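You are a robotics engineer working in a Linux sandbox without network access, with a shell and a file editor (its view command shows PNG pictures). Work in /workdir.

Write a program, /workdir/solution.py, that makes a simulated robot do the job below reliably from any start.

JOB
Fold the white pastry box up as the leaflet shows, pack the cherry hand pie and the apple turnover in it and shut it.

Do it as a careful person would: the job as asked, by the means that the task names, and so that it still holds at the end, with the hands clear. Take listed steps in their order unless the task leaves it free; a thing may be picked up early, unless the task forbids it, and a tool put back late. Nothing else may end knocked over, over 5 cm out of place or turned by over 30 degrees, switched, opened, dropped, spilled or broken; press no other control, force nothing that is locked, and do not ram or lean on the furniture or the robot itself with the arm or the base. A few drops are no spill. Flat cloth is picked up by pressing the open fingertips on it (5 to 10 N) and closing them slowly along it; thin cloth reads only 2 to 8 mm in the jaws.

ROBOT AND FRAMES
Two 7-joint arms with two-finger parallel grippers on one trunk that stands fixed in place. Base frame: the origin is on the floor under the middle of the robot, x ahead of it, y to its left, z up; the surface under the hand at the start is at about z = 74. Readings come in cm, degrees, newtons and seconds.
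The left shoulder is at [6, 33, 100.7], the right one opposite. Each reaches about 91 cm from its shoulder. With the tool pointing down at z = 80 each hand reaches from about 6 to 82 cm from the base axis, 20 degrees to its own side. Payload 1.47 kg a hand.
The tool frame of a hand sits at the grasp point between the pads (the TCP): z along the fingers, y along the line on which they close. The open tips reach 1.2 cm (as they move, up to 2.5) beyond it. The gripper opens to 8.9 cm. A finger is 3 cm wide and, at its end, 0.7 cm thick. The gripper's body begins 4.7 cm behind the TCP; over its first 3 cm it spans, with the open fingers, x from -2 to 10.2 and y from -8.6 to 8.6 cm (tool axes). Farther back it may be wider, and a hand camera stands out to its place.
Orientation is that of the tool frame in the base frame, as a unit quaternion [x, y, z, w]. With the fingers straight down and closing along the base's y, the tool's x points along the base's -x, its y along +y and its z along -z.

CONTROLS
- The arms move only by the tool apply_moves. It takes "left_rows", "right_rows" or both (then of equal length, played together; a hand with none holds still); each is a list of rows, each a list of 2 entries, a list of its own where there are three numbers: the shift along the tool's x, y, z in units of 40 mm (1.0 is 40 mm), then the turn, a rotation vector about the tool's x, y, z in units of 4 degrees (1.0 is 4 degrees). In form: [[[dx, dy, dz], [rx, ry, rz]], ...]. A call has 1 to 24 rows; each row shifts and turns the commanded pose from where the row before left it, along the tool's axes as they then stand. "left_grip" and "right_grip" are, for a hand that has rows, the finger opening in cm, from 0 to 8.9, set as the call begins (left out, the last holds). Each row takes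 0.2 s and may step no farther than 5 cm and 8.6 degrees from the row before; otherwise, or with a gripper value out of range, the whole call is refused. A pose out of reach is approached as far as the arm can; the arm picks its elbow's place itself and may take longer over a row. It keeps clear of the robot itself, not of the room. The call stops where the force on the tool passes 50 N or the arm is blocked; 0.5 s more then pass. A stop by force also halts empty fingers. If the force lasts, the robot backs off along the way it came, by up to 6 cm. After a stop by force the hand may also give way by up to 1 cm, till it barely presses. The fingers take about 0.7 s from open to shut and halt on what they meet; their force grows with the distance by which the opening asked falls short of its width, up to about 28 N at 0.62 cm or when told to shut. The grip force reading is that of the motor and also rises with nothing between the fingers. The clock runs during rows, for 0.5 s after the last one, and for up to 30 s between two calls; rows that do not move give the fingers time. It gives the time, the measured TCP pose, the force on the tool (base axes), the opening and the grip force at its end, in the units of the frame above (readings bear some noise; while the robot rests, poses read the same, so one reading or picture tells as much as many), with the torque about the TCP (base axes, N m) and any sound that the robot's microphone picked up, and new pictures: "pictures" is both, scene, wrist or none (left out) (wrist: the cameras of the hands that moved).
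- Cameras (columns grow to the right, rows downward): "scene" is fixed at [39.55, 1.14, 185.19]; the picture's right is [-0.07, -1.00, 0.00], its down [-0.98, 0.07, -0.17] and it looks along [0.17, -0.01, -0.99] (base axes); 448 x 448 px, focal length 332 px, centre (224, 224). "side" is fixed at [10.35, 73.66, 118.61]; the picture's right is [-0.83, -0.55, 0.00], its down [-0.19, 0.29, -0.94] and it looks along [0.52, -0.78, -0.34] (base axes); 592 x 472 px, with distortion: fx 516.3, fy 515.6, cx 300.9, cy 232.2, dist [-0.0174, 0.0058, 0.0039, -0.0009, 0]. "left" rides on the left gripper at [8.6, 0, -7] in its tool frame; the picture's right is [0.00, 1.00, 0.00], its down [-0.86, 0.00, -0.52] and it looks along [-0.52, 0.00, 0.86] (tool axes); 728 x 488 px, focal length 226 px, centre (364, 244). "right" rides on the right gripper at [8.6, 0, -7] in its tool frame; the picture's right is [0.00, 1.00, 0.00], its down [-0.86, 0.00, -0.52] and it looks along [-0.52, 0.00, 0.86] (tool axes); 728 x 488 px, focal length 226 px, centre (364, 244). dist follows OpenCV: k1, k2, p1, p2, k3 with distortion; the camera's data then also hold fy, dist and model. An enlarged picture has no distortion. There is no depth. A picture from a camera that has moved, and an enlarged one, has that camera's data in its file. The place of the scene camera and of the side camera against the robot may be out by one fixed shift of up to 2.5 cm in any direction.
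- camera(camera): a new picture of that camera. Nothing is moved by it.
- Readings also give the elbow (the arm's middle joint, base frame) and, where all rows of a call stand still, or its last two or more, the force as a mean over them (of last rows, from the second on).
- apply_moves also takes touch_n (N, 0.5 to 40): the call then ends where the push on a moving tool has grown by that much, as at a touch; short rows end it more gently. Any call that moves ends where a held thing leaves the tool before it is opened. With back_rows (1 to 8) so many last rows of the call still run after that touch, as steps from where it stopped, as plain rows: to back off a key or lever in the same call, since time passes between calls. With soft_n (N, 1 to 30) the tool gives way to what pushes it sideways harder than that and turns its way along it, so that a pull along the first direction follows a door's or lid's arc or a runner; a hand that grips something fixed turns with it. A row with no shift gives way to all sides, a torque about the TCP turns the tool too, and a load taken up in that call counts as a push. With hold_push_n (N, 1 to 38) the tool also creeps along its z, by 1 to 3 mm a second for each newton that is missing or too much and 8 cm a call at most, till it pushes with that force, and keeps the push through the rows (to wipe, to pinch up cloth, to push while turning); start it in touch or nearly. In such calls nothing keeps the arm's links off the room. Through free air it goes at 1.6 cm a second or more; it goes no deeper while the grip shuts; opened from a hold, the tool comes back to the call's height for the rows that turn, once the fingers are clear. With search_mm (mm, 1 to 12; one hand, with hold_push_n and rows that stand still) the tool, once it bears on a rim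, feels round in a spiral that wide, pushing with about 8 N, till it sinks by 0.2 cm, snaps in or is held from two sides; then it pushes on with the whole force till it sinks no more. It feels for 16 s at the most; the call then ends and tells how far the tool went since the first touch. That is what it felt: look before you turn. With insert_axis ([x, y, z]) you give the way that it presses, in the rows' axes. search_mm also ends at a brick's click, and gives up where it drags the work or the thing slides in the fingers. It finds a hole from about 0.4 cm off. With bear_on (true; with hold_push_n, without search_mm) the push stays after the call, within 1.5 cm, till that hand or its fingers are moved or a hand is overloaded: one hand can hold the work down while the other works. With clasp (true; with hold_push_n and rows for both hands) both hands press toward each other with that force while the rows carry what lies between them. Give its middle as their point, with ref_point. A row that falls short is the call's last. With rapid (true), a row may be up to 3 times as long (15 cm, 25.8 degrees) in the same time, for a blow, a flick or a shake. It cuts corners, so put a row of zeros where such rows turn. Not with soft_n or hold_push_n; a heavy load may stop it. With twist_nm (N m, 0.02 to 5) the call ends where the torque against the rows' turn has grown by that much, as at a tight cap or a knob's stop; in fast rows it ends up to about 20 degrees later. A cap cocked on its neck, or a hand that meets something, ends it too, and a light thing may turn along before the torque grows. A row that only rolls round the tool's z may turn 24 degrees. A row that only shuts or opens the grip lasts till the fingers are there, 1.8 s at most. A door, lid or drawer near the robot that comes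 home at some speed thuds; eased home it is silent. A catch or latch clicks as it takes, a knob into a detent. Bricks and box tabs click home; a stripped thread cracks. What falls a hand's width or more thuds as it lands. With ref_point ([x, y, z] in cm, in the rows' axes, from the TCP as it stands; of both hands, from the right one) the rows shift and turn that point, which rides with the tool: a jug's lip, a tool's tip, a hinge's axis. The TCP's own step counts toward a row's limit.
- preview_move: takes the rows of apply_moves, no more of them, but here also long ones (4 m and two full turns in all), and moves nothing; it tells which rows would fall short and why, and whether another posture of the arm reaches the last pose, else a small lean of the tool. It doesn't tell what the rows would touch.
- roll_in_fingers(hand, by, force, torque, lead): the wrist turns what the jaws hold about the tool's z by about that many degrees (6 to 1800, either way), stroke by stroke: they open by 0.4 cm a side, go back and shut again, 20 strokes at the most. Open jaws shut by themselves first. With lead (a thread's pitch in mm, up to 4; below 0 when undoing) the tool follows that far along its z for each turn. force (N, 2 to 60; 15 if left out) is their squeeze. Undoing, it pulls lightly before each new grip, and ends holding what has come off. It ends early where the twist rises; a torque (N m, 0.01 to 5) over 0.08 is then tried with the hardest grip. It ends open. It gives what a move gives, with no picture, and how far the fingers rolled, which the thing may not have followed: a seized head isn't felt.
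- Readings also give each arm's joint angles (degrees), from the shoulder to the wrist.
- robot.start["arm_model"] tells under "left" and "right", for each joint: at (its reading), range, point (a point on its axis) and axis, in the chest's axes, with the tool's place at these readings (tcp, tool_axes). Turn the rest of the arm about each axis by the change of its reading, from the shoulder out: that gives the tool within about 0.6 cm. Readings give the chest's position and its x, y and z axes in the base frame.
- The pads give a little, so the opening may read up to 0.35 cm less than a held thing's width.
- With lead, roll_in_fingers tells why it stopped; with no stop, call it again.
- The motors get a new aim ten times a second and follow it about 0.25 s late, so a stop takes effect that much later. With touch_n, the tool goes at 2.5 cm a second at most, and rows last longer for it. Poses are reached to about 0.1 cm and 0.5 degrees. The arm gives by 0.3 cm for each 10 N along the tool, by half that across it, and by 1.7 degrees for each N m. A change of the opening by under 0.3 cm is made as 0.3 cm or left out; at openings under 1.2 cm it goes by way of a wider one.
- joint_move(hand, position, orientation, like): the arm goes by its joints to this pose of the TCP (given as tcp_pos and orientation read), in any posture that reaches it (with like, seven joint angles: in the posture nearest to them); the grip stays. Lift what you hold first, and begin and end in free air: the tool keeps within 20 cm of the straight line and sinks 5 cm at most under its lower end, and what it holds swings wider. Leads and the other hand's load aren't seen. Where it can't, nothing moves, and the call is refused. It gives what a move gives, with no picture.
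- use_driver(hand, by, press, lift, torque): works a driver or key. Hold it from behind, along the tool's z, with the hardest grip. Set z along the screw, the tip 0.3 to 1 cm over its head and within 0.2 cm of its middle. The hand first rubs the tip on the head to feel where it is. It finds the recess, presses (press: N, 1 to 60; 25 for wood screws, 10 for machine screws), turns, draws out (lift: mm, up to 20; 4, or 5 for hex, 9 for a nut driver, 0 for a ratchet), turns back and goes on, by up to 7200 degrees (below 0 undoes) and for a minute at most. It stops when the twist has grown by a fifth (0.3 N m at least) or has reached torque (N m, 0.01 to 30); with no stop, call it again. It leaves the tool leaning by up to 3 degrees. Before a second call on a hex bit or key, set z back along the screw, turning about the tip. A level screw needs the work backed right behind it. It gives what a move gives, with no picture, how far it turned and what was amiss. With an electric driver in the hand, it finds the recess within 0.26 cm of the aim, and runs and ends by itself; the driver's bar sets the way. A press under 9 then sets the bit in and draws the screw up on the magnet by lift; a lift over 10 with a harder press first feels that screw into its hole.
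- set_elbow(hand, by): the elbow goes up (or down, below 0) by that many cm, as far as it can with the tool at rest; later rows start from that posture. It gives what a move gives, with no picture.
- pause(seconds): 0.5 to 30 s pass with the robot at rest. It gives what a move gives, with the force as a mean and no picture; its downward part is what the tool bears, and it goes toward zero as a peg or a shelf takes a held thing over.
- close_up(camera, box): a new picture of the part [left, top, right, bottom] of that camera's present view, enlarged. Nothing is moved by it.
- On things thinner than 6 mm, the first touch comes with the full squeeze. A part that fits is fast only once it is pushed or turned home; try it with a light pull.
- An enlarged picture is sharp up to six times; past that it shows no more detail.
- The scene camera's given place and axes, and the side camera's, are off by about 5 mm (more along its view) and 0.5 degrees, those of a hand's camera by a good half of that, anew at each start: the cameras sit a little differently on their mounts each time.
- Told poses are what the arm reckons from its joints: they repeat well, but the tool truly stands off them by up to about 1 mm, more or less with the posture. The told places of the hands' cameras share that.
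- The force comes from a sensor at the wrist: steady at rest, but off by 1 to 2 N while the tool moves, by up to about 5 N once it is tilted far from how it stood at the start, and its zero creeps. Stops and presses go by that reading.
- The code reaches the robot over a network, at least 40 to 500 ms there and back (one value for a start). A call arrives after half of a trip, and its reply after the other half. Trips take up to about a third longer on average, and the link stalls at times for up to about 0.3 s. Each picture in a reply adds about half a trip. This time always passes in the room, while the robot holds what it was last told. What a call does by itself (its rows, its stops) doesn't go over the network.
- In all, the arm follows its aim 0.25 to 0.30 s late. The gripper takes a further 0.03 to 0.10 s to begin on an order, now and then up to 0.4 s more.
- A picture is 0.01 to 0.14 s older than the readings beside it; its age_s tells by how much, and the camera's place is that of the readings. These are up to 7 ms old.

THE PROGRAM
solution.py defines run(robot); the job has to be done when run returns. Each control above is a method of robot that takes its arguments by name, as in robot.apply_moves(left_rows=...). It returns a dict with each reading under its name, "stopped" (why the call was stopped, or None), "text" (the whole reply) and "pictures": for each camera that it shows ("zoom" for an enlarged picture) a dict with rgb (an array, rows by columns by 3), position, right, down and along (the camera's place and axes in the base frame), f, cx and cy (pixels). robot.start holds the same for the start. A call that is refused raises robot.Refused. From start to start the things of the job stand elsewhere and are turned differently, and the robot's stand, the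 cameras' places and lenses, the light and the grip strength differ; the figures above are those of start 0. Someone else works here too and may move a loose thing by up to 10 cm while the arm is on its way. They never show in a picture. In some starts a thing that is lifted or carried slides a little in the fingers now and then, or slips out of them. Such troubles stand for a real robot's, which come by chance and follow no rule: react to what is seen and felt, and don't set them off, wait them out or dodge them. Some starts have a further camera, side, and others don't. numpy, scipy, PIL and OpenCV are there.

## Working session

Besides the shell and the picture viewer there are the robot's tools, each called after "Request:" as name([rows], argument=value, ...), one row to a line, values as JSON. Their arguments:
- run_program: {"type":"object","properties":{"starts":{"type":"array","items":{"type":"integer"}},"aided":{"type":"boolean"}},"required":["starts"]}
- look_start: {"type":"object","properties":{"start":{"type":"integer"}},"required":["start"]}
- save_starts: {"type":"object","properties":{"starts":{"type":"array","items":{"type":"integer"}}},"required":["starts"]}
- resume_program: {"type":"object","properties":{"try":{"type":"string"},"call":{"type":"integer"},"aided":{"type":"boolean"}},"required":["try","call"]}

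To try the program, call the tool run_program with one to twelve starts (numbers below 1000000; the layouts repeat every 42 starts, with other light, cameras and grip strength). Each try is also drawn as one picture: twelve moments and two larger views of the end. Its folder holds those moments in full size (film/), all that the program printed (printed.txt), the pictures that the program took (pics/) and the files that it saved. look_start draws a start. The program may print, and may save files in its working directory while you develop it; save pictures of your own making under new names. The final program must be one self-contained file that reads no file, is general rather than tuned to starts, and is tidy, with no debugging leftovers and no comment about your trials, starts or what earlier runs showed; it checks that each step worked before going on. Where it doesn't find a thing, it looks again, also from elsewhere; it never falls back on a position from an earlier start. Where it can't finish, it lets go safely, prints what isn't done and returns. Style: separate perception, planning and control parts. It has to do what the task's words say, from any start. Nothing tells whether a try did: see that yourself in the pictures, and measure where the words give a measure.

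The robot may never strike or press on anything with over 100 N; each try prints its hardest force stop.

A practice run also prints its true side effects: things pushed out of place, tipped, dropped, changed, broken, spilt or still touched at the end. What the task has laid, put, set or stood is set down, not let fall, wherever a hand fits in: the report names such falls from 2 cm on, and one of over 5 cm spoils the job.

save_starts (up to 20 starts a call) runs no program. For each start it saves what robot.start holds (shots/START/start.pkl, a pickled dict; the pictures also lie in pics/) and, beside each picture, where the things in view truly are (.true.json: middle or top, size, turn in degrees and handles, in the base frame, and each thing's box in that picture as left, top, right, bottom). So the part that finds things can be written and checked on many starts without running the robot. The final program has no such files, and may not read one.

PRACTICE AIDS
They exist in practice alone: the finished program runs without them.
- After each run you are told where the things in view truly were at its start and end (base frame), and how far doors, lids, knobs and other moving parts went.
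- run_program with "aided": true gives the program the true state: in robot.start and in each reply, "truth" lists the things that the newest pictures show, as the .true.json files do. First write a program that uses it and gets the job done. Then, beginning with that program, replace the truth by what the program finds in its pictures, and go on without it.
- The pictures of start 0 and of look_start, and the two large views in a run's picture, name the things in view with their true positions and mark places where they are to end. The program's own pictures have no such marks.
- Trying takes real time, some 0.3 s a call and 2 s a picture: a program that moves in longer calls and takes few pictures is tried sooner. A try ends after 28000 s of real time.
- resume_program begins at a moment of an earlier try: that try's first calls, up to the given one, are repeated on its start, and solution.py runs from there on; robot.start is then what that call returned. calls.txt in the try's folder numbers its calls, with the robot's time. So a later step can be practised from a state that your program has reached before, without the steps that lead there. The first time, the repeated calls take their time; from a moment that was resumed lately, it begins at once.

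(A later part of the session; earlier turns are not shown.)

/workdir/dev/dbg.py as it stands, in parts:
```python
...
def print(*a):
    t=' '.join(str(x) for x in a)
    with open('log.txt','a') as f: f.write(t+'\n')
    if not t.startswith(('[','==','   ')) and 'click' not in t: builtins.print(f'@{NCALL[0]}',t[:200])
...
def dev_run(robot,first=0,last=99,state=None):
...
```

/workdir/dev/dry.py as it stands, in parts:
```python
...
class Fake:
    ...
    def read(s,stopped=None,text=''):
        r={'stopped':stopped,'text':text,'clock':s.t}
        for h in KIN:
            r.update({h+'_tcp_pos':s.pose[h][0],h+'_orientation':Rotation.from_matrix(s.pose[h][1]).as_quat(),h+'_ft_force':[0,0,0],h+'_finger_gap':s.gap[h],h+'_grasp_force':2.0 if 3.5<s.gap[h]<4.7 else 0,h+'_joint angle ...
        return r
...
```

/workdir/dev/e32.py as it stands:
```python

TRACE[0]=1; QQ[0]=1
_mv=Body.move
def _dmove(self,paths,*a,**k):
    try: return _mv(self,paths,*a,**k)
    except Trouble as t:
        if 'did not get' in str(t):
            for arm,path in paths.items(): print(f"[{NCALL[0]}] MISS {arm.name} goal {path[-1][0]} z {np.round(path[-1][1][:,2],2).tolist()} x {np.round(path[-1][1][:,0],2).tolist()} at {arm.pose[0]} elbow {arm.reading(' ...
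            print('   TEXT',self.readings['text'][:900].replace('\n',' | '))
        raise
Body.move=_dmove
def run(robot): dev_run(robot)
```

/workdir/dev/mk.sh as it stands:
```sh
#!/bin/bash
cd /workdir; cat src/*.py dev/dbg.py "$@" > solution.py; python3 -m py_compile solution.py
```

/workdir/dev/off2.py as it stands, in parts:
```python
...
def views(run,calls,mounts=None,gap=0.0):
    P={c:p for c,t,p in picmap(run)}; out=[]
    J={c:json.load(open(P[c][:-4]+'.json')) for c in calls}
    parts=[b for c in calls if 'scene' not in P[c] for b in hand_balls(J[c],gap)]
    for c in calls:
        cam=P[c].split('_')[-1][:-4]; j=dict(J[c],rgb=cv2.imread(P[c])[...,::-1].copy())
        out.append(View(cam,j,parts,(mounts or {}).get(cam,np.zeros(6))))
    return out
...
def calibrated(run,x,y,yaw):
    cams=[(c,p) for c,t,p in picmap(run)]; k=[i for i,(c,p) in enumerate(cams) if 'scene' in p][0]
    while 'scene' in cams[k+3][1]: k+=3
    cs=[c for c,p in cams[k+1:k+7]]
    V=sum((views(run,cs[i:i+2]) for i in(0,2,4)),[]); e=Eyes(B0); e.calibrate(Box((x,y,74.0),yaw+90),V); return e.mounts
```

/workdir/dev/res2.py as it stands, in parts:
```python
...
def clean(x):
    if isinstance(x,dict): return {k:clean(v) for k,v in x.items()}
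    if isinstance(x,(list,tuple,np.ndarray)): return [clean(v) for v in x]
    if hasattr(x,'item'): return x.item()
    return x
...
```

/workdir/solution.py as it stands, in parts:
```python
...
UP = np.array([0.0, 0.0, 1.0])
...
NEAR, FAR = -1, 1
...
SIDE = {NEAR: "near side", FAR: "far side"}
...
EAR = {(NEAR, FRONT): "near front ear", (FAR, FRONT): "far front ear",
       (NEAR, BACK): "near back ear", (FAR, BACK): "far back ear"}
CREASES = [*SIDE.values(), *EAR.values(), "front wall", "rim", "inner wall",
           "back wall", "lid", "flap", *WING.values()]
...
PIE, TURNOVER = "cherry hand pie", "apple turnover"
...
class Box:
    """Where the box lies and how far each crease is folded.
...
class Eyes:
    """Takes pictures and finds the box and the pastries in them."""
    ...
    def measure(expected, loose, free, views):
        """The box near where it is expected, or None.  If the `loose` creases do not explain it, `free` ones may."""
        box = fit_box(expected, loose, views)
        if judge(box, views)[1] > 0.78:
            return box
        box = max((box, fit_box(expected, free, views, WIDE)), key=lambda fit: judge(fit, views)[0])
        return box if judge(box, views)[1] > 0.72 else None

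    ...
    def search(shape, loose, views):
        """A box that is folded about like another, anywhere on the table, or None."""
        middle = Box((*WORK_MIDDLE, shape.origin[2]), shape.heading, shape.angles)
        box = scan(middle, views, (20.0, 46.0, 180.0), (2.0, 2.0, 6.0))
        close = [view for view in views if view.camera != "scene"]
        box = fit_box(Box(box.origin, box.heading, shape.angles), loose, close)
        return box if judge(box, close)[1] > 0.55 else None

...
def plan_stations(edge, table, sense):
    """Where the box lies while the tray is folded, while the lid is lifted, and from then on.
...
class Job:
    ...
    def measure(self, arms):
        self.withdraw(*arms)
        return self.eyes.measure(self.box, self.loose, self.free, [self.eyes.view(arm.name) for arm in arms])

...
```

```bash
cd /workdir; python3 dev/pm.py 082_start421 165 221 /tmp/m421.png 4; tail -60 runs/082_start421/calls.txt | head -14; sed -n 230,370p src/d_plan.py
```

```text
162 433.2 s apply_moves
163 435.3 s apply_moves
164 438.9 s apply_moves
165 439.4 s camera
166 442.5 s apply_moves
167 444.4 s apply_moves
168 446.0 s apply_moves
169 451.9 s apply_moves
170 454.1 s apply_moves
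171 456.2 s apply_moves
172 458.0 s apply_moves
173 463.1 s apply_moves
174 464.4 s set_elbow
175 464.8 s camera
    """The slope of the line from the back wall's foot to the lid's end."""
    return box.angles["back wall"] + 0.76 * box.angles["lid"]


def lid_point(box, slope, u, v, above=0.0):
    """A point of the lid while it is in line with the back wall."""
    return box.at(u, HALF_V, CARD / 2) + (v - HALF_V) * box.rising(slope) + above * box.rising(slope + 90.0)


def lid_lift_pose(box, slope):
    """The blade under the front edge of the near wing, which hangs over the table's edge."""
    away, tilt = box.along(-0.34, 0.94), 38.0
    axes = aim(leaning(away, tilt), -away)
    share = np.clip((slope - (78.0 - tilt)) / 12.0, 0.0, 1.0)
    beyond = (1 - share) * axes[:, 2] + share * unit(0.3 * box.u - box.rising(slope))
    return pose_at(lid_point(box, slope, -12.4, 29.7, -CARD / 2) + 2.0 * beyond, axes, (BLADE_HALF_WIDTH, 0.0, TIP))


def lid_press_pose(box, slope):
    """The blade on the inside of the lid."""
    axes = aim(leaning(-box.v, 20.0), box.u)
    spot = (0.0, -FINGER_THICKNESS * np.sign(axes[:, 1] @ box.v), TIP)
    return pose_at(lid_point(box, slope, 0.0, 19.0, 0.1), axes, spot)


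def wing_pose(box, side, angle):
    """The blade against a wing of the lid, which lies flat on the table."""
    tilt = np.interp(angle, [60.0, 130.0], [22.0, 0.0]) if side == NEAR else 0.0
    floor = box.origin[2] + 0.15 if side == FAR else None
    hinge = box.at(side * LID_HALF_U, 27.0, CARD / 2)
    return fold_pose(hinge, -side * box.u, WING_HEIGHT, angle, tilt, -side, 1.6, floor)


def wing_grip(box, angle):
    """The jaws astride the end of the far wing, with the fingers along its crease."""
    slope = lid_slope(box)
    outward = box.u * cosd(angle) + box.rising(slope + 90.0) * sind(angle)
    return lid_point(box, slope, LID_HALF_U, 30.0) + 3.2 * outward, aim(-box.rising(slope), outward)


def flap_grip(box, angle):
    """The jaws astride the flap; the hand stays steep enough to be clear of the table."""
    slope = lid_slope(box)
    return (lid_point(box, slope, 0.0, FLAP_V) + 4.0 * box.rising(slope + angle),
            aim(-box.rising(max(slope + angle, 28.0)), box.u))


def lid_end_pose(box, slope):
    """The blade under the end of the lid."""
    hinge = box.at(0.0, HALF_V, CARD / 2)
    return fold_pose(hinge, -box.v, FLAP_V - HALF_V, slope, 45.0, 1, 1.0, box.origin[2] + 0.3)


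def lid_face_pose(box, back, lid, distance, tilt, camera=1):
    """The blade's corner on the outside of the lid; `camera` is +1 if the camera leads and -1 if it trails."""
    slope = back + lid
    point = (box.at(0.0, HALF_V, CARD / 2) + WALL_HEIGHT * box.rising(back) + distance * box.rising(slope)
             + CARD / 2 * box.rising(slope - 90.0))
    return pose_at(point, aim(leaning(box.v, tilt), -camera * box.v), (camera * BLADE_HALF_WIDTH, 0.0, TIP))


def tuck_pose(box, lid, flap):
    """The blade's corner on the outside of the flap, with the back wall upright."""
    point = (box.at(0.0, HALF_V, CARD / 2 + WALL_HEIGHT) + LID_LENGTH * box.rising(90.0 + lid)
             + 1.8 * box.rising(90.0 + lid + flap) + CARD / 2 * box.rising(lid + flap))
    return pose_at(point, aim(leaning(-box.v, 20.0), -box.v), (-BLADE_HALF_WIDTH, 0.0, TIP))


def backstop_pose(box, end):
    """The blade's corner against the outside of the front or back wall."""
    height, tilt = (3.0, 40.0) if end == FRONT else (4.3, 22.0)
    return pose_at(box.at(0.0, end * (HALF_V + 0.17), height), aim(leaning(end * box.v, tilt), end * box.v),
                   (-BLADE_HALF_WIDTH, 0.0, TIP))


def pastry_grip(arm, pastry, obstacles, twist=0.0):
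    """The jaws astride a pastry's thin edge, with the wrist as near to a twist as its stop and some obstacles allow."""
    def cost(pose):
        hindrance = crowding(pose, PASTRY_GAP, obstacles) + max(0.0, abs(arm.twist(*pose)) - 155.0)
        return abs(arm.twist(*pose) - np.clip(twist, -55.0, 55.0)) + 100.0 * hindrance

    return min((pose_at(pastry.centre - 0.05 * UP, aim(-UP, sign * pastry.direction)) for sign in (1, -1)), key=cost)


def rake_path(arm, pastry):
    """Two poses between which the parted fingers draw a pastry in."""
    outward = unit(level(pastry.centre - arm.shoulder))
    behind = pastry.centre + (np.max((pastry.outline - pastry.centre) @ outward) + 1.4) * outward
    tilt = np.interp(arm.reach(behind), [75.0, 86.0, 90.0], [25.0, 48.0, 60.0])
    start = pose_at(behind + 0.7 * UP, aim(leaning(-outward, tilt), outward), (-BLADE_HALF_WIDTH, 0.0, TIP))
    return start, shifted(start, -max(arm.reach(pastry.centre) - ARM_REACH + 5.0, 6.0) * outward)


def lies_inside(box, pastry, margin=1.0):
    """Whether a pastry lies in the tray and keeps off its walls, where the wings and the flap come down."""
    return np.abs(box.local(pastry.outline)[:, :2]).max() < HALF_V - margin


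def first_half(box, first, second):
    """The half of the tray for the first pastry, such that the second need not be carried over it."""
    return FAR if box.local(second.centre)[1] < -BERTH < box.local(first.centre)[1] else NEAR


def way_into(box, start, slot):
    """Points on the table from a pastry to its slot, round the upright lid: those passed low, and those passed high.

    From the back of the table the way first leads straight in, to a lane beside the box.
    """
    u, v, _ = box.local(start)
    if max(abs(u), abs(v)) < BERTH and v < HALF_V:
        return [start], [slot]
    if v < -BERTH:
        return [start, box.at(min(u, LANE), v), box.at(box.local(slot)[0], -BERTH)], [slot]
    if v > 8.0:
        corner = [box.at(LANE, v)] if u > LANE or v > 21.0 else []
        return [start, *corner, box.at(LANE, 8.0)], [box.at(14.8, 1.8), box.at(8.8, SLOT_V), slot]
    share = BERTH / max(abs(u), abs(v))
    return [start, box.at(share * u, min(share * v, 1.8))], [slot]


def carry_legs(arm, low, high, direction, obstacles):
    """The paths of a held pastry: off the table, just over it, and then at the height of the walls.

    The hand turns its camera to a direction at the first place that has room for it.
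    """
    def turning_at(index):
        spin = arm.glide((places[index], axes), (places[index], final))
        return [*((place, axes) for place in places[:index + 1]), *spin, *((place, final) for place in places[index:])]

    (position, axes), final = arm.pose, aim(-UP, direction)
    low, high = ([level(point) + position[2] * UP for point in points] for points in (low, high))
    places = [low[0], *(a + share * (b - a) for a, b in zip(low, low[1:])
                        for share in sweep(0.0, 1.0, 4.0 / (np.linalg.norm(b - a) + 0.01))[1:])]
    places = np.array(places) + (1.2 if len(low) > 1 else 7.0) * UP
    way = min(map(turning_at, range(len(places))),
              key=lambda poses: round(sum(crowding(pose, arm.gap, obstacles) ** 2 for pose in poses), 1))
    legs = [[(position + 1.2 * UP, axes)], way]
    return legs + [[(point + 7.0 * UP, final) for point in (low[-1], *high)]] if high else legs
```

View /tmp/m421.png

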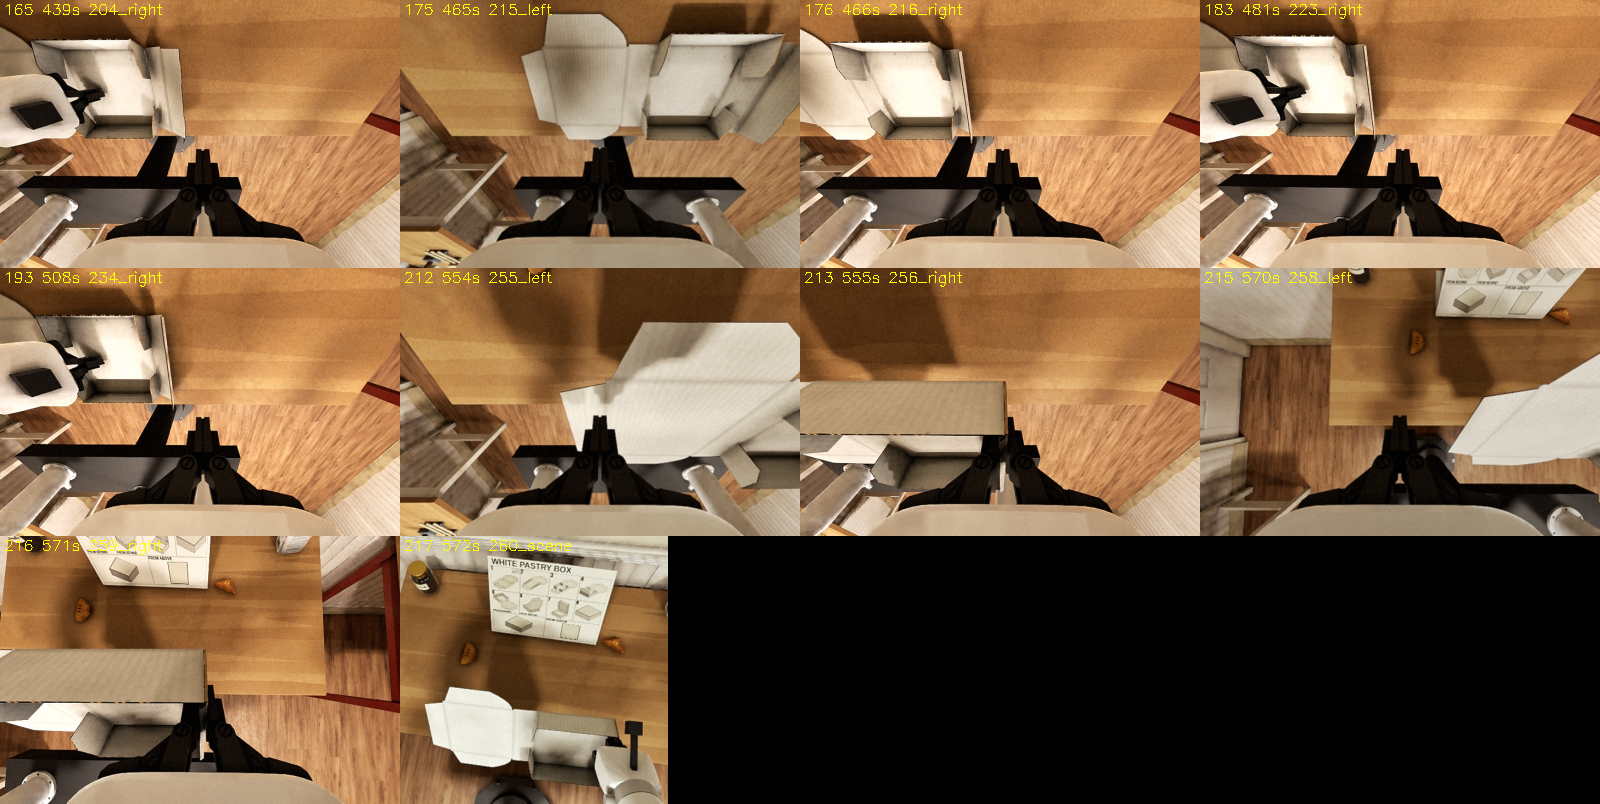

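```bash
cd /workdir; cat dev/res2.py; cat dev/rep.sh; cat dev/e31.py; cat dev/kin.py | head -80; grep -n "edge" runs/080_start41/log.txt | head -3; cat runs/082_start423/printed.txt; awk '{print $1,$2,$4}' runs/082_start423/calls.txt | sed -n 150,260p | tr '\n' ';'
```

```text
"""helper: build a resume harness for a run without states.pkl"""
import subprocess
exec(open('/workdir/dev/off2.py').read())
A0=dict.fromkeys(CREASES,90.0); A0.update({'back wall':46,'lid':37,'flap':60,'near wing':95,'far wing':95,'near back ear':94,'far back ear':94})
def clean(x):
    if isinstance(x,dict): return {k:clean(v) for k,v in x.items()}
    if isinstance(x,(list,tuple,np.ndarray)): return [clean(v) for v in x]
    if hasattr(x,'item'): return x.item()
    return x
def state(run,start,call,edge,pastries,packed,sense=1,angles={}):
    M=calibrated(run,*start); st=plan_stations(edge,74.0,sense).packing
    b=Eyes.measure(Box(st.origin,st.heading,{**A0,**angles}),{'back wall','lid'},set(CREASES)-TRAY,views(run,[call-1,call],M)); print(show(b))
    return clean(dict(call=call,box=(b.origin,b.heading,b.angles),edge=edge,packed=packed,holder=None,mounts=M,
        pastries={n:((x,y,74.0),compass(a)) for n,(x,y,a) in pastries.items()}))
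def build(step,st,trace=2,qq=1,last=99,extra=''):
    open('/workdir/dev/_res.py','w').write(f"QQ[0]={qq}; TRACE[0]={trace}\n{extra}\ndef run(robot): dev_run(robot,{step},{last},{st!r})\n")
    subprocess.run(['/workdir/dev/mk.sh','dev/_res.py'])
#!/bin/bash
# brief report of runs: problems only
for d in /workdir/runs/$1_start*; do echo "--- $(basename $d)"; grep -E "BAD|NONE|Trying|STOPPED|DONE|search|!!|keeps|was not" $d/log.txt | grep -v "^\[5\]" | cut -c1-${2:-170}; done
_pack=Job.pack
def _dpack(self,name):
    TRACE[0]=1; QQ[0]=1
    _pack(self,name)
Job.pack=_dpack
_stock=Job.take_stock
def _dstock(self,y):
    v=_stock(self,y); s=self.standing
    print(f"[{NCALL[0]}] standing {len(s)}"+(f" x {s[:,0].min():.0f}..{s[:,0].max():.0f} y {s[:,1].min():.0f}..{s[:,1].max():.0f}" if len(s) else '')); return v
Job.take_stock=_dstock
def run(robot): dev_run(robot)
class Chain:
    def __init__(s,model,chest):
        s.at=np.array(model['at']); s.lo,s.hi=np.array(model['range']).T
        s.pt=np.array(model['point'])+chest; s.ax=np.array([unit(a) for a in model['axis']])
        s.tcp=np.array(model['tcp'])+chest; s.R=np.array(model['tool_axes']).T
        u,_,vt=np.linalg.svd(s.R); s.R=u@vt
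    def fk(s,q,full=False):
        R=np.eye(3); t=np.zeros(3); pts=[]; axs=[]
        for i in range(7):
            pts.append(R@s.pt[i]+t); axs.append(R@s.ax[i])
            a=s.ax[i]; th=np.radians(q[i]-s.at[i]); K=np.array([[0,-a[2],a[1]],[a[2],0,-a[0]],[-a[1],a[0],0]])
            Ri=np.eye(3)+np.sin(th)*K+(1-np.cos(th))*K@K
            t=t+R@(s.pt[i]-Ri@s.pt[i]); R=R@Ri
        if full: return R@s.tcp+t,R@s.R,np.array(pts),np.array(axs)
        return R@s.tcp+t,R@s.R
    def ik(s,p,R,q0,pref=None,it=60):
        q=np.array(q0,float)
        for k in range(it):
            pc,Rc,pts,axs=s.fk(q,True)
            e=np.r_[(p-pc)/30,Rot.from_matrix(R@Rc.T).as_rotvec()]
            J=np.vstack([np.cross(axs,pc-pts).T/30,axs.T])
            Jp=J.T@np.linalg.inv(J@J.T+2e-3*np.eye(6))
            dq=Jp@e
            if pref is not None and k<it-15:
                dq+=(np.eye(7)-np.linalg.pinv(J)@J)@(-np.array([0,0,0.3,0,0,0,0])*np.radians(q-pref))
            m=np.abs(dq).max()
            if m>0.4: dq*=0.4/m
            q=np.clip(q+np.degrees(dq),s.lo+2,s.hi-2)
            if m<1e-4: break
        pc,Rc=s.fk(q)
        return q,np.linalg.norm(p-pc),np.degrees(Rot.from_matrix(R@Rc.T).magnitude())
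17:== 1 laying the blank at the table's edge @23 edge 41.4 table 74.00
Trying again, as the left hand did not get where it was sent.
The box is folded, packed and shut.
150 322.4 apply_moves;151 324.5 apply_moves;152 325.5 set_elbow;153 325.6 camera;154 330.6 apply_moves;155 332.3 apply_moves;156 335.4 apply_moves;157 336.9 apply_moves;158 338.1 apply_moves;159 339.0 apply_moves;160 339.1 camera;161 343.3 apply_moves;162 346.0 apply_moves;163 347.3 apply_moves;164 350.9 apply_moves;165 353.4 apply_moves;166 354.6 apply_moves;167 356.3 apply_moves;168 357.4 apply_moves;169 358.6 apply_moves;170 362.8 apply_moves;171 362.9 camera;172 363.2 camera;173 368.4 apply_moves;174 371.5 apply_moves;175 373.0 apply_moves;176 374.2 apply_moves;177 375.1 apply_moves;178 375.2 camera;179 378.7 apply_moves;180 382.0 apply_moves;181 386.7 apply_moves;182 388.4 apply_moves;183 391.9 apply_moves;184 392.0 camera;185 394.7 apply_moves;186 396.1 apply_moves;187 397.4 apply_moves;188 402.9 apply_moves;189 404.8 apply_moves;190 406.2 apply_moves;191 407.5 apply_moves;192 412.0 apply_moves;193 412.9 set_elbow;194 413.1 camera;195 413.3 camera;196 418.7 apply_moves;197 421.8 apply_moves;198 423.3 apply_moves;199 424.5 apply_moves;200 425.4 apply_moves;201 426.4 set_elbow;202 426.5 camera;203 428.8 apply_moves;204 431.1 apply_moves;205 434.4 apply_moves;206 435.5 apply_moves;207 438.7 apply_moves;208 441.9 apply_moves;209 445.2 apply_moves;210 446.2 apply_moves;211 449.5 apply_moves;212 450.5 set_elbow;213 450.6 camera;214 453.6 apply_moves;215 455.6 apply_moves;216 461.5 apply_moves;217 463.2 apply_moves;218 464.6 apply_moves;219 466.1 apply_moves;220 467.4 apply_moves;221 469.0 apply_moves;222 470.2 apply_moves;223 475.1 apply_moves;224 476.0 apply_moves;225 477.6 apply_moves;226 478.5 apply_moves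;227 480.6 joint_move;228 482.3 apply_moves;229 484.5 apply_moves;230 486.5 apply_moves;231 487.5 set_elbow;232 487.6 camera;233 487.9 camera;234 498.1 apply_moves;235 498.2 camera;236 498.4 camera;237 498.7 camera;238 503.2 apply_moves;239 505.7 joint_move;240 505.8 camera;241 506.1 camera;242 508.5 apply_moves;243 512.7 apply_moves;244 513.9 apply_moves;245 515.6 apply_moves;246 518.3 apply_moves;247 518.4 camera;248 518.6 camera;249 523.0 apply_moves;250 526.1 apply_moves;251 527.5 apply_moves;252 528.8 apply_moves;253 529.7 apply_moves;254 529.8 camera;255 532.2 apply_moves;256 534.5 apply_moves;257 537.8 apply_moves;258 538.8 apply_moves;259 541.5 apply_moves;260 543.8 apply_moves;
```

```bash
cd /workdir; grep -n "== 5" -A75 runs/080_start41/log.txt | cut -c1-200 | tail -52
```

```text
212-   197 F tip [13.2 -4.1  6.9] f [0.7 0.6 0. ] gap 0.00/22.7 n=9 q [ 41  49 -34  75  28  65   3] 
213-   198 F tip [13.1 -4.   3. ] f [ 0.1  0.3 -0.3] gap 0.00/22.9 n=7 q [ 40  52 -32  77  29  60   2] 
214-   199 F tip [10.7 -4.1  3. ] f [ 4.9 -0.4 -0.3] gap 0.00/22.1 n=13 q [ 44  46 -33  87  28  55   2] 
215-   200 F tip [12.  -3.9  2.8] f [ 0.2 -0.1 -0.3] gap 0.00/22.6 n=2 q [ 41  50 -32  80  28  58   2] 
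216-   201 F tip [ -1.6 -20.9  22.6] f [ 0.2  0.1 -0.2] gap 0.00/22.5 n=9 q [ 51   0 -47 113   0  67   3] 
217-[202] set_elbow right [ 51   0 -47 113   0  67   3] -> [ 51   0 -47 113   0  67   3] dt 0.9 
218-  !! 202 right hand out of reach, : row 1
219-[203] 424s r (54.2,-8.7,90) NS=91 FS=89 NFE=88 FFE=86 | q 0.97 err -0.31 +0.09 +0.4 BAD WT=-12/1 IW=49/36 cpu 0.8
220-   204 F tip [  5.1 -19.1   7.7] f [ 0.7 -0.  -0.9] gap 4.36/0.0 n=6 q [ 28  30 -40 107  53  66 -39] 
221-   205 F tip [  5.  -18.9   6.1] f [ 0.9 -0.  -1.2] gap 4.36/0.0 n=3 q [ 29  32 -40 108  55  65 -40] 
222-   206 F tip [ 5.  -7.5  4.2] f [ 1.1 -0.2  0.5] gap 4.39/0.7 n=24 q [ 43  33 -37 109  54  54 -27] 
223-   207 F tip [ 5.  -7.2  2.2] f [0.2 0.1 0.4] gap 4.36/0.1 n=5 q [ 53  39 -42 106  41  50 -11] 
224-   208 F tip [ 4.9 -7.8  1.8] f [-0.2  2.2  0.1] gap 3.20/1.6 n=4 q [ 56  41 -44 105  37  50  -7] 
225-   209 F tip [ 5.  -8.2  1.6] f [ 1.6  1.9 -0.5] gap 2.09/2.0 n=4 q [ 55  41 -44 106  37  49  -8] stopped in row 4 (right hand): the held thing left the tool;
226-   210 F tip [ 5.  -8.2  1.6] f [ 0.9  2.8 -0.6] gap 2.05/1.8 n=3 q [ 55  41 -44 106  37  49  -8] 
227-   211 F tip [ 5.  -8.7  1.5] f [ 0.   2.5 -0.3] gap 1.12/2.0 n=3 q [ 55  41 -44 106  37  49  -8] 
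228-   212 F tip [ 5.  -8.9  1.4] f [-1.3  1.7 -0.4] gap 0.76/3.0 n=3 q [ 55  41 -44 106  37  49  -8] 
229-   213 R tip [-7.6  1.9 10.5] f [ 0.2 -1.7  0. ] gap 0.00/22.9 n=24 q [ 30  13  14 130   0  12 -27] 
230-   214 R tip [-8.6  1.6 10.5] f [ 0.3 -2.   0.2] gap 0.00/22.2 n=3 q [ 30  12  14 133 -11   9 -40] 
231-   215 R tip [-5.1 -8.4  7.1] f [ 0.1 -2.1  0.3] gap 0.00/22.8 n=6 q [ 43  30   6 110 -20  12 -27] 
232-   216 R tip [-5.1 -8.4  5.7] f [ 0.3 -1.4  1.3] gap 0.00/23.2 n=12 q [ 44  32   5 110 -21  10 -26] stopped in row 12 (left hand): the force on the tool changed
233-   217 R tip [-5.1 -8.4  5.7] f [-0.6 -0.4  4.3] gap 0.00/22.4 n=3 q [ 44  32   5 111 -21  10 -26] 
234-   218 R tip [-5.1 -8.4  5.7] f [-0.8 -0.3  7. ] gap 0.00/23.1 n=3 q [ 44  32   5 111 -21   9 -26] 
235-   219 R tip [-5.1 -8.5  5.7] f [-2.   0.6 10.3] gap 0.00/23.0 n=3 q [ 44  32   4 111 -21   9 -26] 
236-   220 R tip [-5.1 -8.5  5.6] f [-3.8  1.5 14.2] gap 0.00/23.0 n=3 q [ 44  32   4 111 -21   8 -26] 
237-   221 F tip [ 5.1 -8.9  1.4] f [ 1.3 -1.3 -0.3] gap 0.65/27.6 n=4 q [ 55  40 -44 106  37  48  -9] 
238-   222 F tip [ 5.  -9.   1.4] f [ 0.4 -1.9 -0.8] gap 0.65/3.1 n=4 q [ 55  41 -44 106  36  49  -8] 
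239-   223 R tip [-5.  -8.5  5.6] f [-3.5  2.2 16.8] gap 0.00/22.1 n=3 q [ 44  32   4 111 -21   8 -26] 
240-   224 F tip [ 5.1 -9.   1.5] f [ 1.5 -2.  -0.8] gap 0.68/3.8 n=4 q [ 55  41 -44 106  37  48  -8] 
241-   225 F tip [ 5.1 -8.9  1.5] f [ 0.8 -0.  -0.6] gap 0.86/0.5 n=4 q [ 55  41 -44 106  36  48  -8] 
242-   226 R tip [-4.9 -8.6  5.4] f [-3.7  2.5 17.7] gap 0.00/22.4 n=3 q [ 44  33   4 111 -21   8 -26] 
243-  !! 226 heard: click, click
244-   227 R tip [-8.4  1.8 10.8] f [ 0.3 -1.8  0.1] gap 0.00/22.5 n=8 q [ 31  11  13 132 -14  10 -36] 
245-   228 F tip [ 5.1 -8.9  1.5] f [ 0.2  0.7 -0.4] gap 2.95/0.1 n=2 q [ 55  41 -44 106  36  48  -8] 
246-   229 F tip [ 5.1 -8.9  9.5] f [ 0.2  0.4 -0.2] gap 2.95/0.1 n=2 q [ 58  32 -49 104  29  57  -3] 
247-   230 R tip [-1.6 19.9 22.6] f [ 0.1 -1.   0.2] gap 0.00/22.7 n=14 q [ 20   8   5 104  -1  69  26] F tip [ -1.6 -21.   22.5] f [ 0.4  0.2 -0.5] gap 0.00/23.0 n=14 q [ 70  -2 -65 114  -2  67   5] 
248-[231] set_elbow right [ 70  -2 -65 114  -2  67   5] -> [ 70  -2 -65 114  -2  67   5] dt 0.9 
249-  !! 231 right hand out of reach, : row 1
250-[233] 482s lr (54.4,-9.0,92) FFE=90 FW=92 WT=79 IW=73 | q 0.97 err -0.15 -0.14 -0.4 BAD IW=73/91 cpu 1.2
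251-== 6 raising the back wall @233
252-   234 F tip [ 0.1 -3.9  7.2] f [ 0.6  0.2 -0.7] gap 0.00/23.0 n=17 q [ 63  29 -54 117  58  56  64] 
253-   235 F tip [-0.  -3.9  1.1] f [ 0.9 -0.  -0.8] gap 0.00/22.4 n=11 q [ 59  36 -48 117  66  53  57] 
254-   236 F tip [ 0.1 -3.8  0.7] f [-6.7 -4.2 20.2] gap 0.00/22.0 n=4 q [ 59  37 -48 117  67  53  57] 
255-   237 F tip [ 0.1 -3.8  0.7] f [-2.  -1.9 20.3] gap 0.00/21.5 n=3 q [ 59  37 -48 117  68  52  56] 
256-   238 R tip [-1.6 20.  22.5] f [ 0.1 -0.5 -0.5] gap 0.00/22.8 n=1 q [ 21   7   5 104  -1  68  28] 
257-[239] 494s l (54.5,-9.0,92) WT=90 IW=90 | q 0.97 err -0.11 -0.07 -0.3  cpu 0.1
258-   240 R tip [-7.7 12.5  7. ] f [ 0.2 -0.7 -0.4] gap 0.00/22.6 n=5 q [ 27  17   9 119  -3  45  40] 
259-   241 R tip [-7.6 12.6  3.1] f [ 0.4 -0.6 -0.3] gap 0.00/22.7 n=7 q [ 28  22   8 120  -4  40  41] 
260-   242 R tip [-6.5  5.6  3.1] f [ 0.6 -0.3 -0.3] gap 0.00/22.9 n=23 q [ 33  30   9 107  -6  45  47] 
261-   243 R tip [-5.7 10.6  3. ] f [ 0.1 -0.4 -0.4] gap 0.00/22.0 n=9 q [ 28  26   9 114  -4  42  41] 
262-   244 R tip [-1.5 20.  22.5] f [ 0.1 -0.6 -0.4] gap 0.00/22.3 n=6 q [ 20   8   6 104  -1  68  28] 
263-[245] 509s l (54.5,-9.0,92) NBE=96 | q 0.96 err -0.11 -0.18 -0.3  cpu 0.4
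```

```bash
cd /workdir; cat dev/off2.py; cat dev/_res.py; grep -l "edge" runs/*_start1/log.txt runs/*_start3/log.txt 2>/dev/null | tail -5; grep -h "== 1" runs/*_start1/log.txt runs/*_start3/log.txt | tail; head -30 runs/082_start421/calls.txt | tr '\n' ';'
```

```text
"""offline helpers on runs without records"""
import sys,json,glob,os,cv2,numpy as np
sys.path.insert(0,'/workdir/dev')
src=''.join(open(f).read() for f in sorted(glob.glob('/workdir/src/*.py')))
exec(compile(src,'sol','exec'),globals())
from pm import picmap
np.set_printoptions(precision=1,suppress=True,linewidth=200)
SHORT={'near side':'NS','far side':'FS','near front ear':'NFE','far front ear':'FFE','near back ear':'NBE','far back ear':'FBE','front wall':'FW','rim':'WT','inner wall':'IW','back wall':'BW','lid':'LID','flap':'FL','near wing':'NW','far wing':'FWG'}
def show(b): return 'NONE' if b is None else f"({b.origin[0]:.1f},{b.origin[1]:.1f},{b.heading:.1f}) "+' '.join(f"{SHORT[c]}={b.angles[c]:.0f}" for c in CREASES if c not in TRAY)
def hand_balls(j,gap=0.0):
    R=np.array([j[k] for k in('right','down','along')]).T
    C=np.array([[0,1,0],[-0.857,0,-0.515],[-0.515,0,0.857]]).T
    axes=R@C.T; pos=np.array(j['position'])-axes@np.array([8.6,0,-7]); jaw=gap/2
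    balls=[((0.0,s*y,z),r) for s in(1,-1) for y,z,r in((jaw+0.2,1.2,1.9),(jaw+0.5,-0.8,2.1),(jaw+1.2,-3.0,2.4),(2.8+0.7*jaw,-6.0,3.0))]
    balls+=[((x,0.0,z),r) for x,z,r in((4.5,-8.0,2.5),(8.6,-8.0,3.3),(0,-8.0,4.6),(0,-12.0,5.0),(0,-16.0,5.2),(0,-20.0,6.0))]
    return [(pos+axes@c,r) for c,r in balls]
def views(run,calls,mounts=None,gap=0.0):
    P={c:p for c,t,p in picmap(run)}; out=[]
    J={c:json.load(open(P[c][:-4]+'.json')) for c in calls}
    parts=[b for c in calls if 'scene' not in P[c] for b in hand_balls(J[c],gap)]
    for c in calls:
        cam=P[c].split('_')[-1][:-4]; j=dict(J[c],rgb=cv2.imread(P[c])[...,::-1].copy())
        out.append(View(cam,j,parts,(mounts or {}).get(cam,np.zeros(6))))
    return out
class B0:
    class A:
        def __init__(s,n): s.name=n
    arms=(A('left'),A('right'))
def calibrated(run,x,y,yaw):
    cams=[(c,p) for c,t,p in picmap(run)]; k=[i for i,(c,p) in enumerate(cams) if 'scene' in p][0]
    while 'scene' in cams[k+3][1]: k+=3
    cs=[c for c,p in cams[k+1:k+7]]
    V=sum((views(run,cs[i:i+2]) for i in(0,2,4)),[]); e=Eyes(B0); e.calibrate(Box((x,y,74.0),yaw+90),V); return e.mounts
QQ[0]=0; TRACE[0]=1

def _exp(self,name):
    if name!=TURNOVER: return
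    arm=self.body.right; box=self.box
    def rep(tag):
        st=self.body.readings.get('stopped'); g,q=arm.gap,arm.squeeze
        self.eyes.view('right'); t=TRUTH[TURNOVER]; pos,axes=arm.pose
        print(f"[{NCALL[0]}] {tag} pic {NPIC[0]} gap {g:.2f}/{q:.1f} then {arm.gap:.2f}/{arm.squeeze:.1f} true z {t['centre'][2]} tilt {t.get('tilt')} in tool {(np.array(t['centre'])-pos)@axes} yaw {wrap(t['yaw']-bearing(axes[:,0])):.0f} fresh {TURNOVER in FRESH} {st or ''}")
    rep('closed'); start=arm.pose
    legs=carry_legs(arm,*way_into(box,arm.pose[0],self.slot_for(name)),-box.v,self.obstacles())
    for leg in legs[:2]:
        arm.move(leg,2.0); rep('leg')
    arm.stay(2); rep('still')
    for k in range(9):
        arm.lower(start[0][2]); arm.stay(2,grip=arm.gap+1.0)
        self.pastries[name]=Pastry(name,level(arm.pose[0])+self.table*UP,arm.pose[1][:,0])
        arm.move(arm.raised(arm.pose,start[0][2]+11.0),2.5); rep('released')
        self.pastries.update(self.spot(name,arm))
        arm=self.pick(name,lambda hand: hand.twist(*hand.pose)); start=arm.pose; rep('closed')
        arm.shift(1.2*UP,2.0); rep('lifted')
        arm.shift(np.array([3.5,-2.0,0.0]),2.0); rep('moved')
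        arm.shift(5.8*UP,2.0); rep('high')
    arm.stay(3,grip=arm.gap+1.0); rep('dropped')
    raise Trouble('end')
Job.pack=_exp

def run(robot): dev_run(robot,10,99,{'call': 417, 'box': [[48.088315919015216, -1.8209718533226007, 74.0], 90.8267467309596, {'near side': 91.97115925922976, 'far side': 86.96690081014545, 'near front ear': 88.93038049314652, 'far front ear': 85.68632669429867, 'near back ear': 91.36388832707594, 'far back ear': 92.94910529226728, 'front wall': 91.59458214667643, 'rim': 92.21770954370838, 'inner wall': 93.542061529101, 'back wall': 41.66933087056114, 'lid': 38.581482911305415, 'flap': 57.076835629902675, 'near wing': 95.94181568116483, 'far wing': 88.88607189331314}], 'edge': 36.515300191097516, 'packed': {'cherry hand pie': 1.0}, 'holder': None, 'pastries': {'cherry hand pie': [[51.83999999999997, -2.440000000000032, 74.0], [0.06279051952931353, 0.9980267284282716, 0.0]], 'apple turnover': [[72.51999999999997, -32.20000000000003, 74.0], [-0.8607420270039439, -0.5090414157503709, 0.0]]}, 'mounts': {'left': [-0.04243808932935275, -0.13892349785849978, -0.43390077486953377, 0.013687469177601002, -0.20997995960689145, 0.3468324097158622], 'right': [-0.2725310489939114, 0.10029502710904294, -0.15016452092764476, -0.12815925732248673, -0.14617677080763505, 0.3598521805155321]}})
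runs/052_start1/log.txt
runs/063_start1/log.txt
runs/067_start1/log.txt
runs/071_start1/log.txt
runs/056_start3/log.txt
== 1 laying the blank at the table's edge @22 edge 41.5 table 74.00
== 1 laying the blank at the table's edge @22 edge 41.5 table 74.00
== 10 packing the apple turnover @368
== 11 shutting the box @391
== 1 laying the blank at the table's edge @22 edge 41.5 table 74.00
== 10 packing the apple turnover @374
== 11 shutting the box @401
== 1 laying the blank at the table's edge @22 edge 41.5 table 74.00
== 10 packing the apple turnover @375
== 11 shutting the box @416
1 5.8 s apply_moves;2 8.1 s apply_moves;3 8.7 s camera;4 9.4 s camera;5 10.3 s camera;6 19.1 s apply_moves;7 21.3 s apply_moves;8 28.1 s apply_moves;9 30.9 s apply_moves;10 32.3 s apply_moves;11 34.9 s apply_moves;12 37.1 s apply_moves;13 40.7 s apply_moves;14 45.5 s apply_moves;15 46.0 s camera;16 46.8 s camera;17 52.5 s apply_moves;18 53.0 s camera;19 53.7 s camera;20 57.0 s apply_moves;21 57.5 s camera;22 58.3 s camera;23 62.9 s apply_moves;24 63.4 s camera;25 64.1 s camera;26 64.8 s camera;27 70.5 s apply_moves;28 74.4 s joint_move;29 74.8 s camera;30 75.6 s camera;
```

```bash
cd /workdir; cat > dev/r421.py <<'EOF'
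exec(open('/workdir/dev/res2.py').read())
import pickle
run='082_start421'
V=views(run,[3,4,5]); b=Eyes.search(Box(74*UP,90.0),(),V); print(b.origin,b.heading)
M=calibrated(run,b.origin[0],b.origin[1],b.heading-90); print(M)
st=plan_stations(41.5,74.0,1).tray
A=dict.fromkeys(CREASES,0.0); A.update({SIDE[NEAR]:88,SIDE[FAR]:88,'front wall':41,'inner wall':40}); A.update({e:80 for e in EAR.values()})
b=Eyes.measure(Box(st.origin,st.heading,A),{'front wall','rim','inner wall',*EAR.values()},set(CREASES),views(run,[175,176],M)); print(b.origin,b.heading,{k:round(v) for k,v in b.angles.items()})
S=clean(dict(call=183,box=(b.origin,b.heading,b.angles),edge=41.5,packed={},holder='left',mounts=M,pastries={PIE:((74,20.2,74),(1,0,0)),TURNOVER:((85.3,-36.7,74),(0,1,0))}))
pickle.dump(S,open('/workdir/dev/s421.pkl','wb'))
EOF
python3 dev/r421.py
cat > dev/b421.py <<'EOF'
import pickle,subprocess,sys
S=pickle.load(open('/workdir/dev/s421.pkl','rb'))
extra=open('/workdir/dev/e32.py').read().replace('def run(robot): dev_run(robot)','')+(open(sys.argv[1]).read() if len(sys.argv)>1 else '')
open('/workdir/dev/_res.py','w').write(f"{extra}\ndef run(robot): dev_run(robot,5,5,{S!r})\n")
subprocess.run(['/workdir/dev/mk.sh','dev/_res.py'])
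EOF
python3 dev/b421.py; tail -3 solution.py | cut -c1-200
```

```text
[ 65.2 -18.4  74. ] 114.23757176034394
{'left': array([-0. ,  0.1,  0.5,  0.2, -0.2,  0.1]), 'right': array([-0.2, -0.1,  0.2,  0.4, -0.4, -0.2])}
[54.1 -8.7 74. ] 89.86219807699757 {'near side': 84, 'far side': 80, 'near front ear': 78, 'far front ear': 83, 'near back ear': 77, 'far back ear': 84, 'front wall': 36, 'rim': 1, 'inner wall': 45, 'back wall': 0, 'lid': 1, 'flap': 0, 'near wing': -1, 'far wing': 0}


def run(robot): dev_run(robot,5,5,{'call': 183, 'box': [[54.14373748032208, -8.659765469380448, 74.0], 89.86219807699757, {'near side': 83.71164946599812, 'far side': 79.72113904473537, 'near front ea
```

Request:
resume_program(try="082_start421", call=183, aided=true)

```text
start 421: the program ran to its end; ended at 585 s after 38 calls; force stops 0; side effects: none; picture: runs/083_start421/film.png
truly, at the start (base frame, cm): white pastry box middle [65.2, -17.5, 74.1], turned 24.0 degrees; cherry hand pie middle [74.0, 20.2, 75.0], turned 173.0 degrees; white pastry box inside top [65.2, -17.4, 74.2], turned 24.0 degrees; apple turnover middle [85.3, -36.7, 75.0], turned -117.0 degrees; white pastry box lid flap middle [51.2, 13.3, 74.1], turned to 0.0 degrees (shut 90.0, open 0.0); white pastry box lid middle [55.7, 3.4, 74.1], turned to 0.0 degrees (shut 90.0, open 0.0); white pastry box left lid wing middle [45.6, -0.8, 74.1], turned to 0.0 degrees (shut 90.0, open 0.0); white pastry box right lid wing middle [65.5, 8.2, 74.1], turned to 0.0 degrees (shut 90.0, open 0.0); white pastry box back wall middle [60.4, -6.9, 74.1], turned to -0.0 degrees (shut 90.0, open 0.0); white pastry box left back ear middle [49.7, -11.8, 74.1], turned to 0.0 degrees (shut 90.0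, open 0.0); white pastry box right back ear middle [71.2, -2.1, 74.1], turned to 0.0 degrees (shut 90.0, open 0.0); white pastry box left front ear middle [59.3, -33.0, 74.1], turned to -0.0 degrees (shut 90.0, open 0.0); white pastry box left side middle [54.5, -22.4, 74.1], turned to 0.0 degrees (shut 90.0, open 0.0); white pastry box right side middle [76.0, -12.7, 74.1], turned to 0.0 degrees (shut 90.0, open 0.0); white pastry box front wall middle [70.0, -28.2, 74.1], turned to -0.0 degrees (shut 90.0, open 0.0); white pastry box wall top middle [71.3, -30.9, 74.1], turned to -0.0 degrees (shut 90.0, open 0.0)
truly, at the end (base frame, cm): white pastry box middle [48.7, -35.0, 74.1], turned -28.0 degrees; cherry hand pie middle [74.0, 20.2, 75.0], turned 173.0 degrees; white pastry box inside top [48.7, -34.9, 74.2], turned -28.0 degrees; apple turnover middle [85.3, -36.7, 75.0], turned -117.0 degrees; white pastry box left back ear middle [47.5, -23.8, 76.8], turned to 77.3 degrees (shut 90.0, open 0.0); white pastry box left side middle [40.6, -30.7, 76.8], turned to 89.6 degrees (shut 90.0, open 0.0); white pastry box inner wall middle [43.8, -44.2, 79.6], turned to 79.8 degrees (shut 90.0, open 0.0); white pastry box right back ear middle [58.5, -29.9, 76.8], turned to 80.9 degrees (shut 90.0, open 0.0); white pastry box left front ear middle [39.1, -39.9, 76.8], turned to 87.3 degrees (shut 90.0, open 0.0); white pastry box back wall middle [54.2, -24.7, 74.2], turned to 1.2 degrees (shut 90.0, open 0.0); white pastry box wall top middle [42.7, -46.3, 78.2], turned to 28.5 degrees (shut 90.0, open 0.0); white pastry box right side middle [56.7, -39.3, 76.8], turned to 89.4 degrees (shut 90.0, open 0.0); white pastry box front wall middle [43.6, -44.6,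 76.1], turned to 46.3 degrees (shut 90.0, open 0.0); white pastry box right front ear middle [50.0, -45.7, 76.8], turned to 87.1 degrees (shut 90.0, open 0.0); white pastry box left lid wing middle [50.0, -9.3, 74.2], turned to 1.3 degrees (shut 90.0, open 0.0); white pastry box lid middle [59.5, -14.7, 74.2], turned to -1.6 degrees (shut 90.0, open 0.0)
truly, parts that move: white pastry box lid flap turns from 90 (shut) to 0 (open) degrees: 0 at the start, 0 to 0.5 on the way, 0.3 at the end; white pastry box lid turns from 90 (shut) to 0 (open) degrees: 0 at the start, -2.1 to 6.5 on the way, -1.6 at the end; white pastry box left lid wing turns from 90 (shut) to 0 (open) degrees: 0 at the start, 0 to 1.3 on the way, 1.3 at the end; white pastry box right lid wing turns from 90 (shut) to 0 (open) degrees: 0 at the start, 0 to 1.4 on the way, 1.2 at the end; white pastry box back wall turns from 90 (shut) to 0 (open) degrees: -0 at the start, -0 to 17.8 on the way, 1.2 at the end; white pastry box left back ear turns from 90 (shut) to 0 (open) degrees: 0 at the start, -80.9 to 143.2 on the way, 77.3 at the end; white pastry box right back ear turns from 90 (shut) to 0 (open) degrees: 0 at the start, -75.9 to 149.5 on the way, 80.9 at the end; white pastry box left front ear turns from 90 (shut) to 0 (open) degrees: -0 at the start, -77.1 to 143.8 on the way, 87.3 at the end
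@204   !! 204 left hand out of reach, : row 23 (row 23: the arm would meet the other arm; short by 0.4 cm and 8.0 degrees)
@205   !! 205 left hand out of reach, : row 1 (row 1: the arm would meet the other arm; short by 0.4 cm and 8.0 degrees)
@205 Trying again, as the left hand did not get where it was sent.
@211   !! 211 right hand out of reach, : row 1
@218   !! 218 heard: thud
@221 STOPPED the box is not to be seen
```

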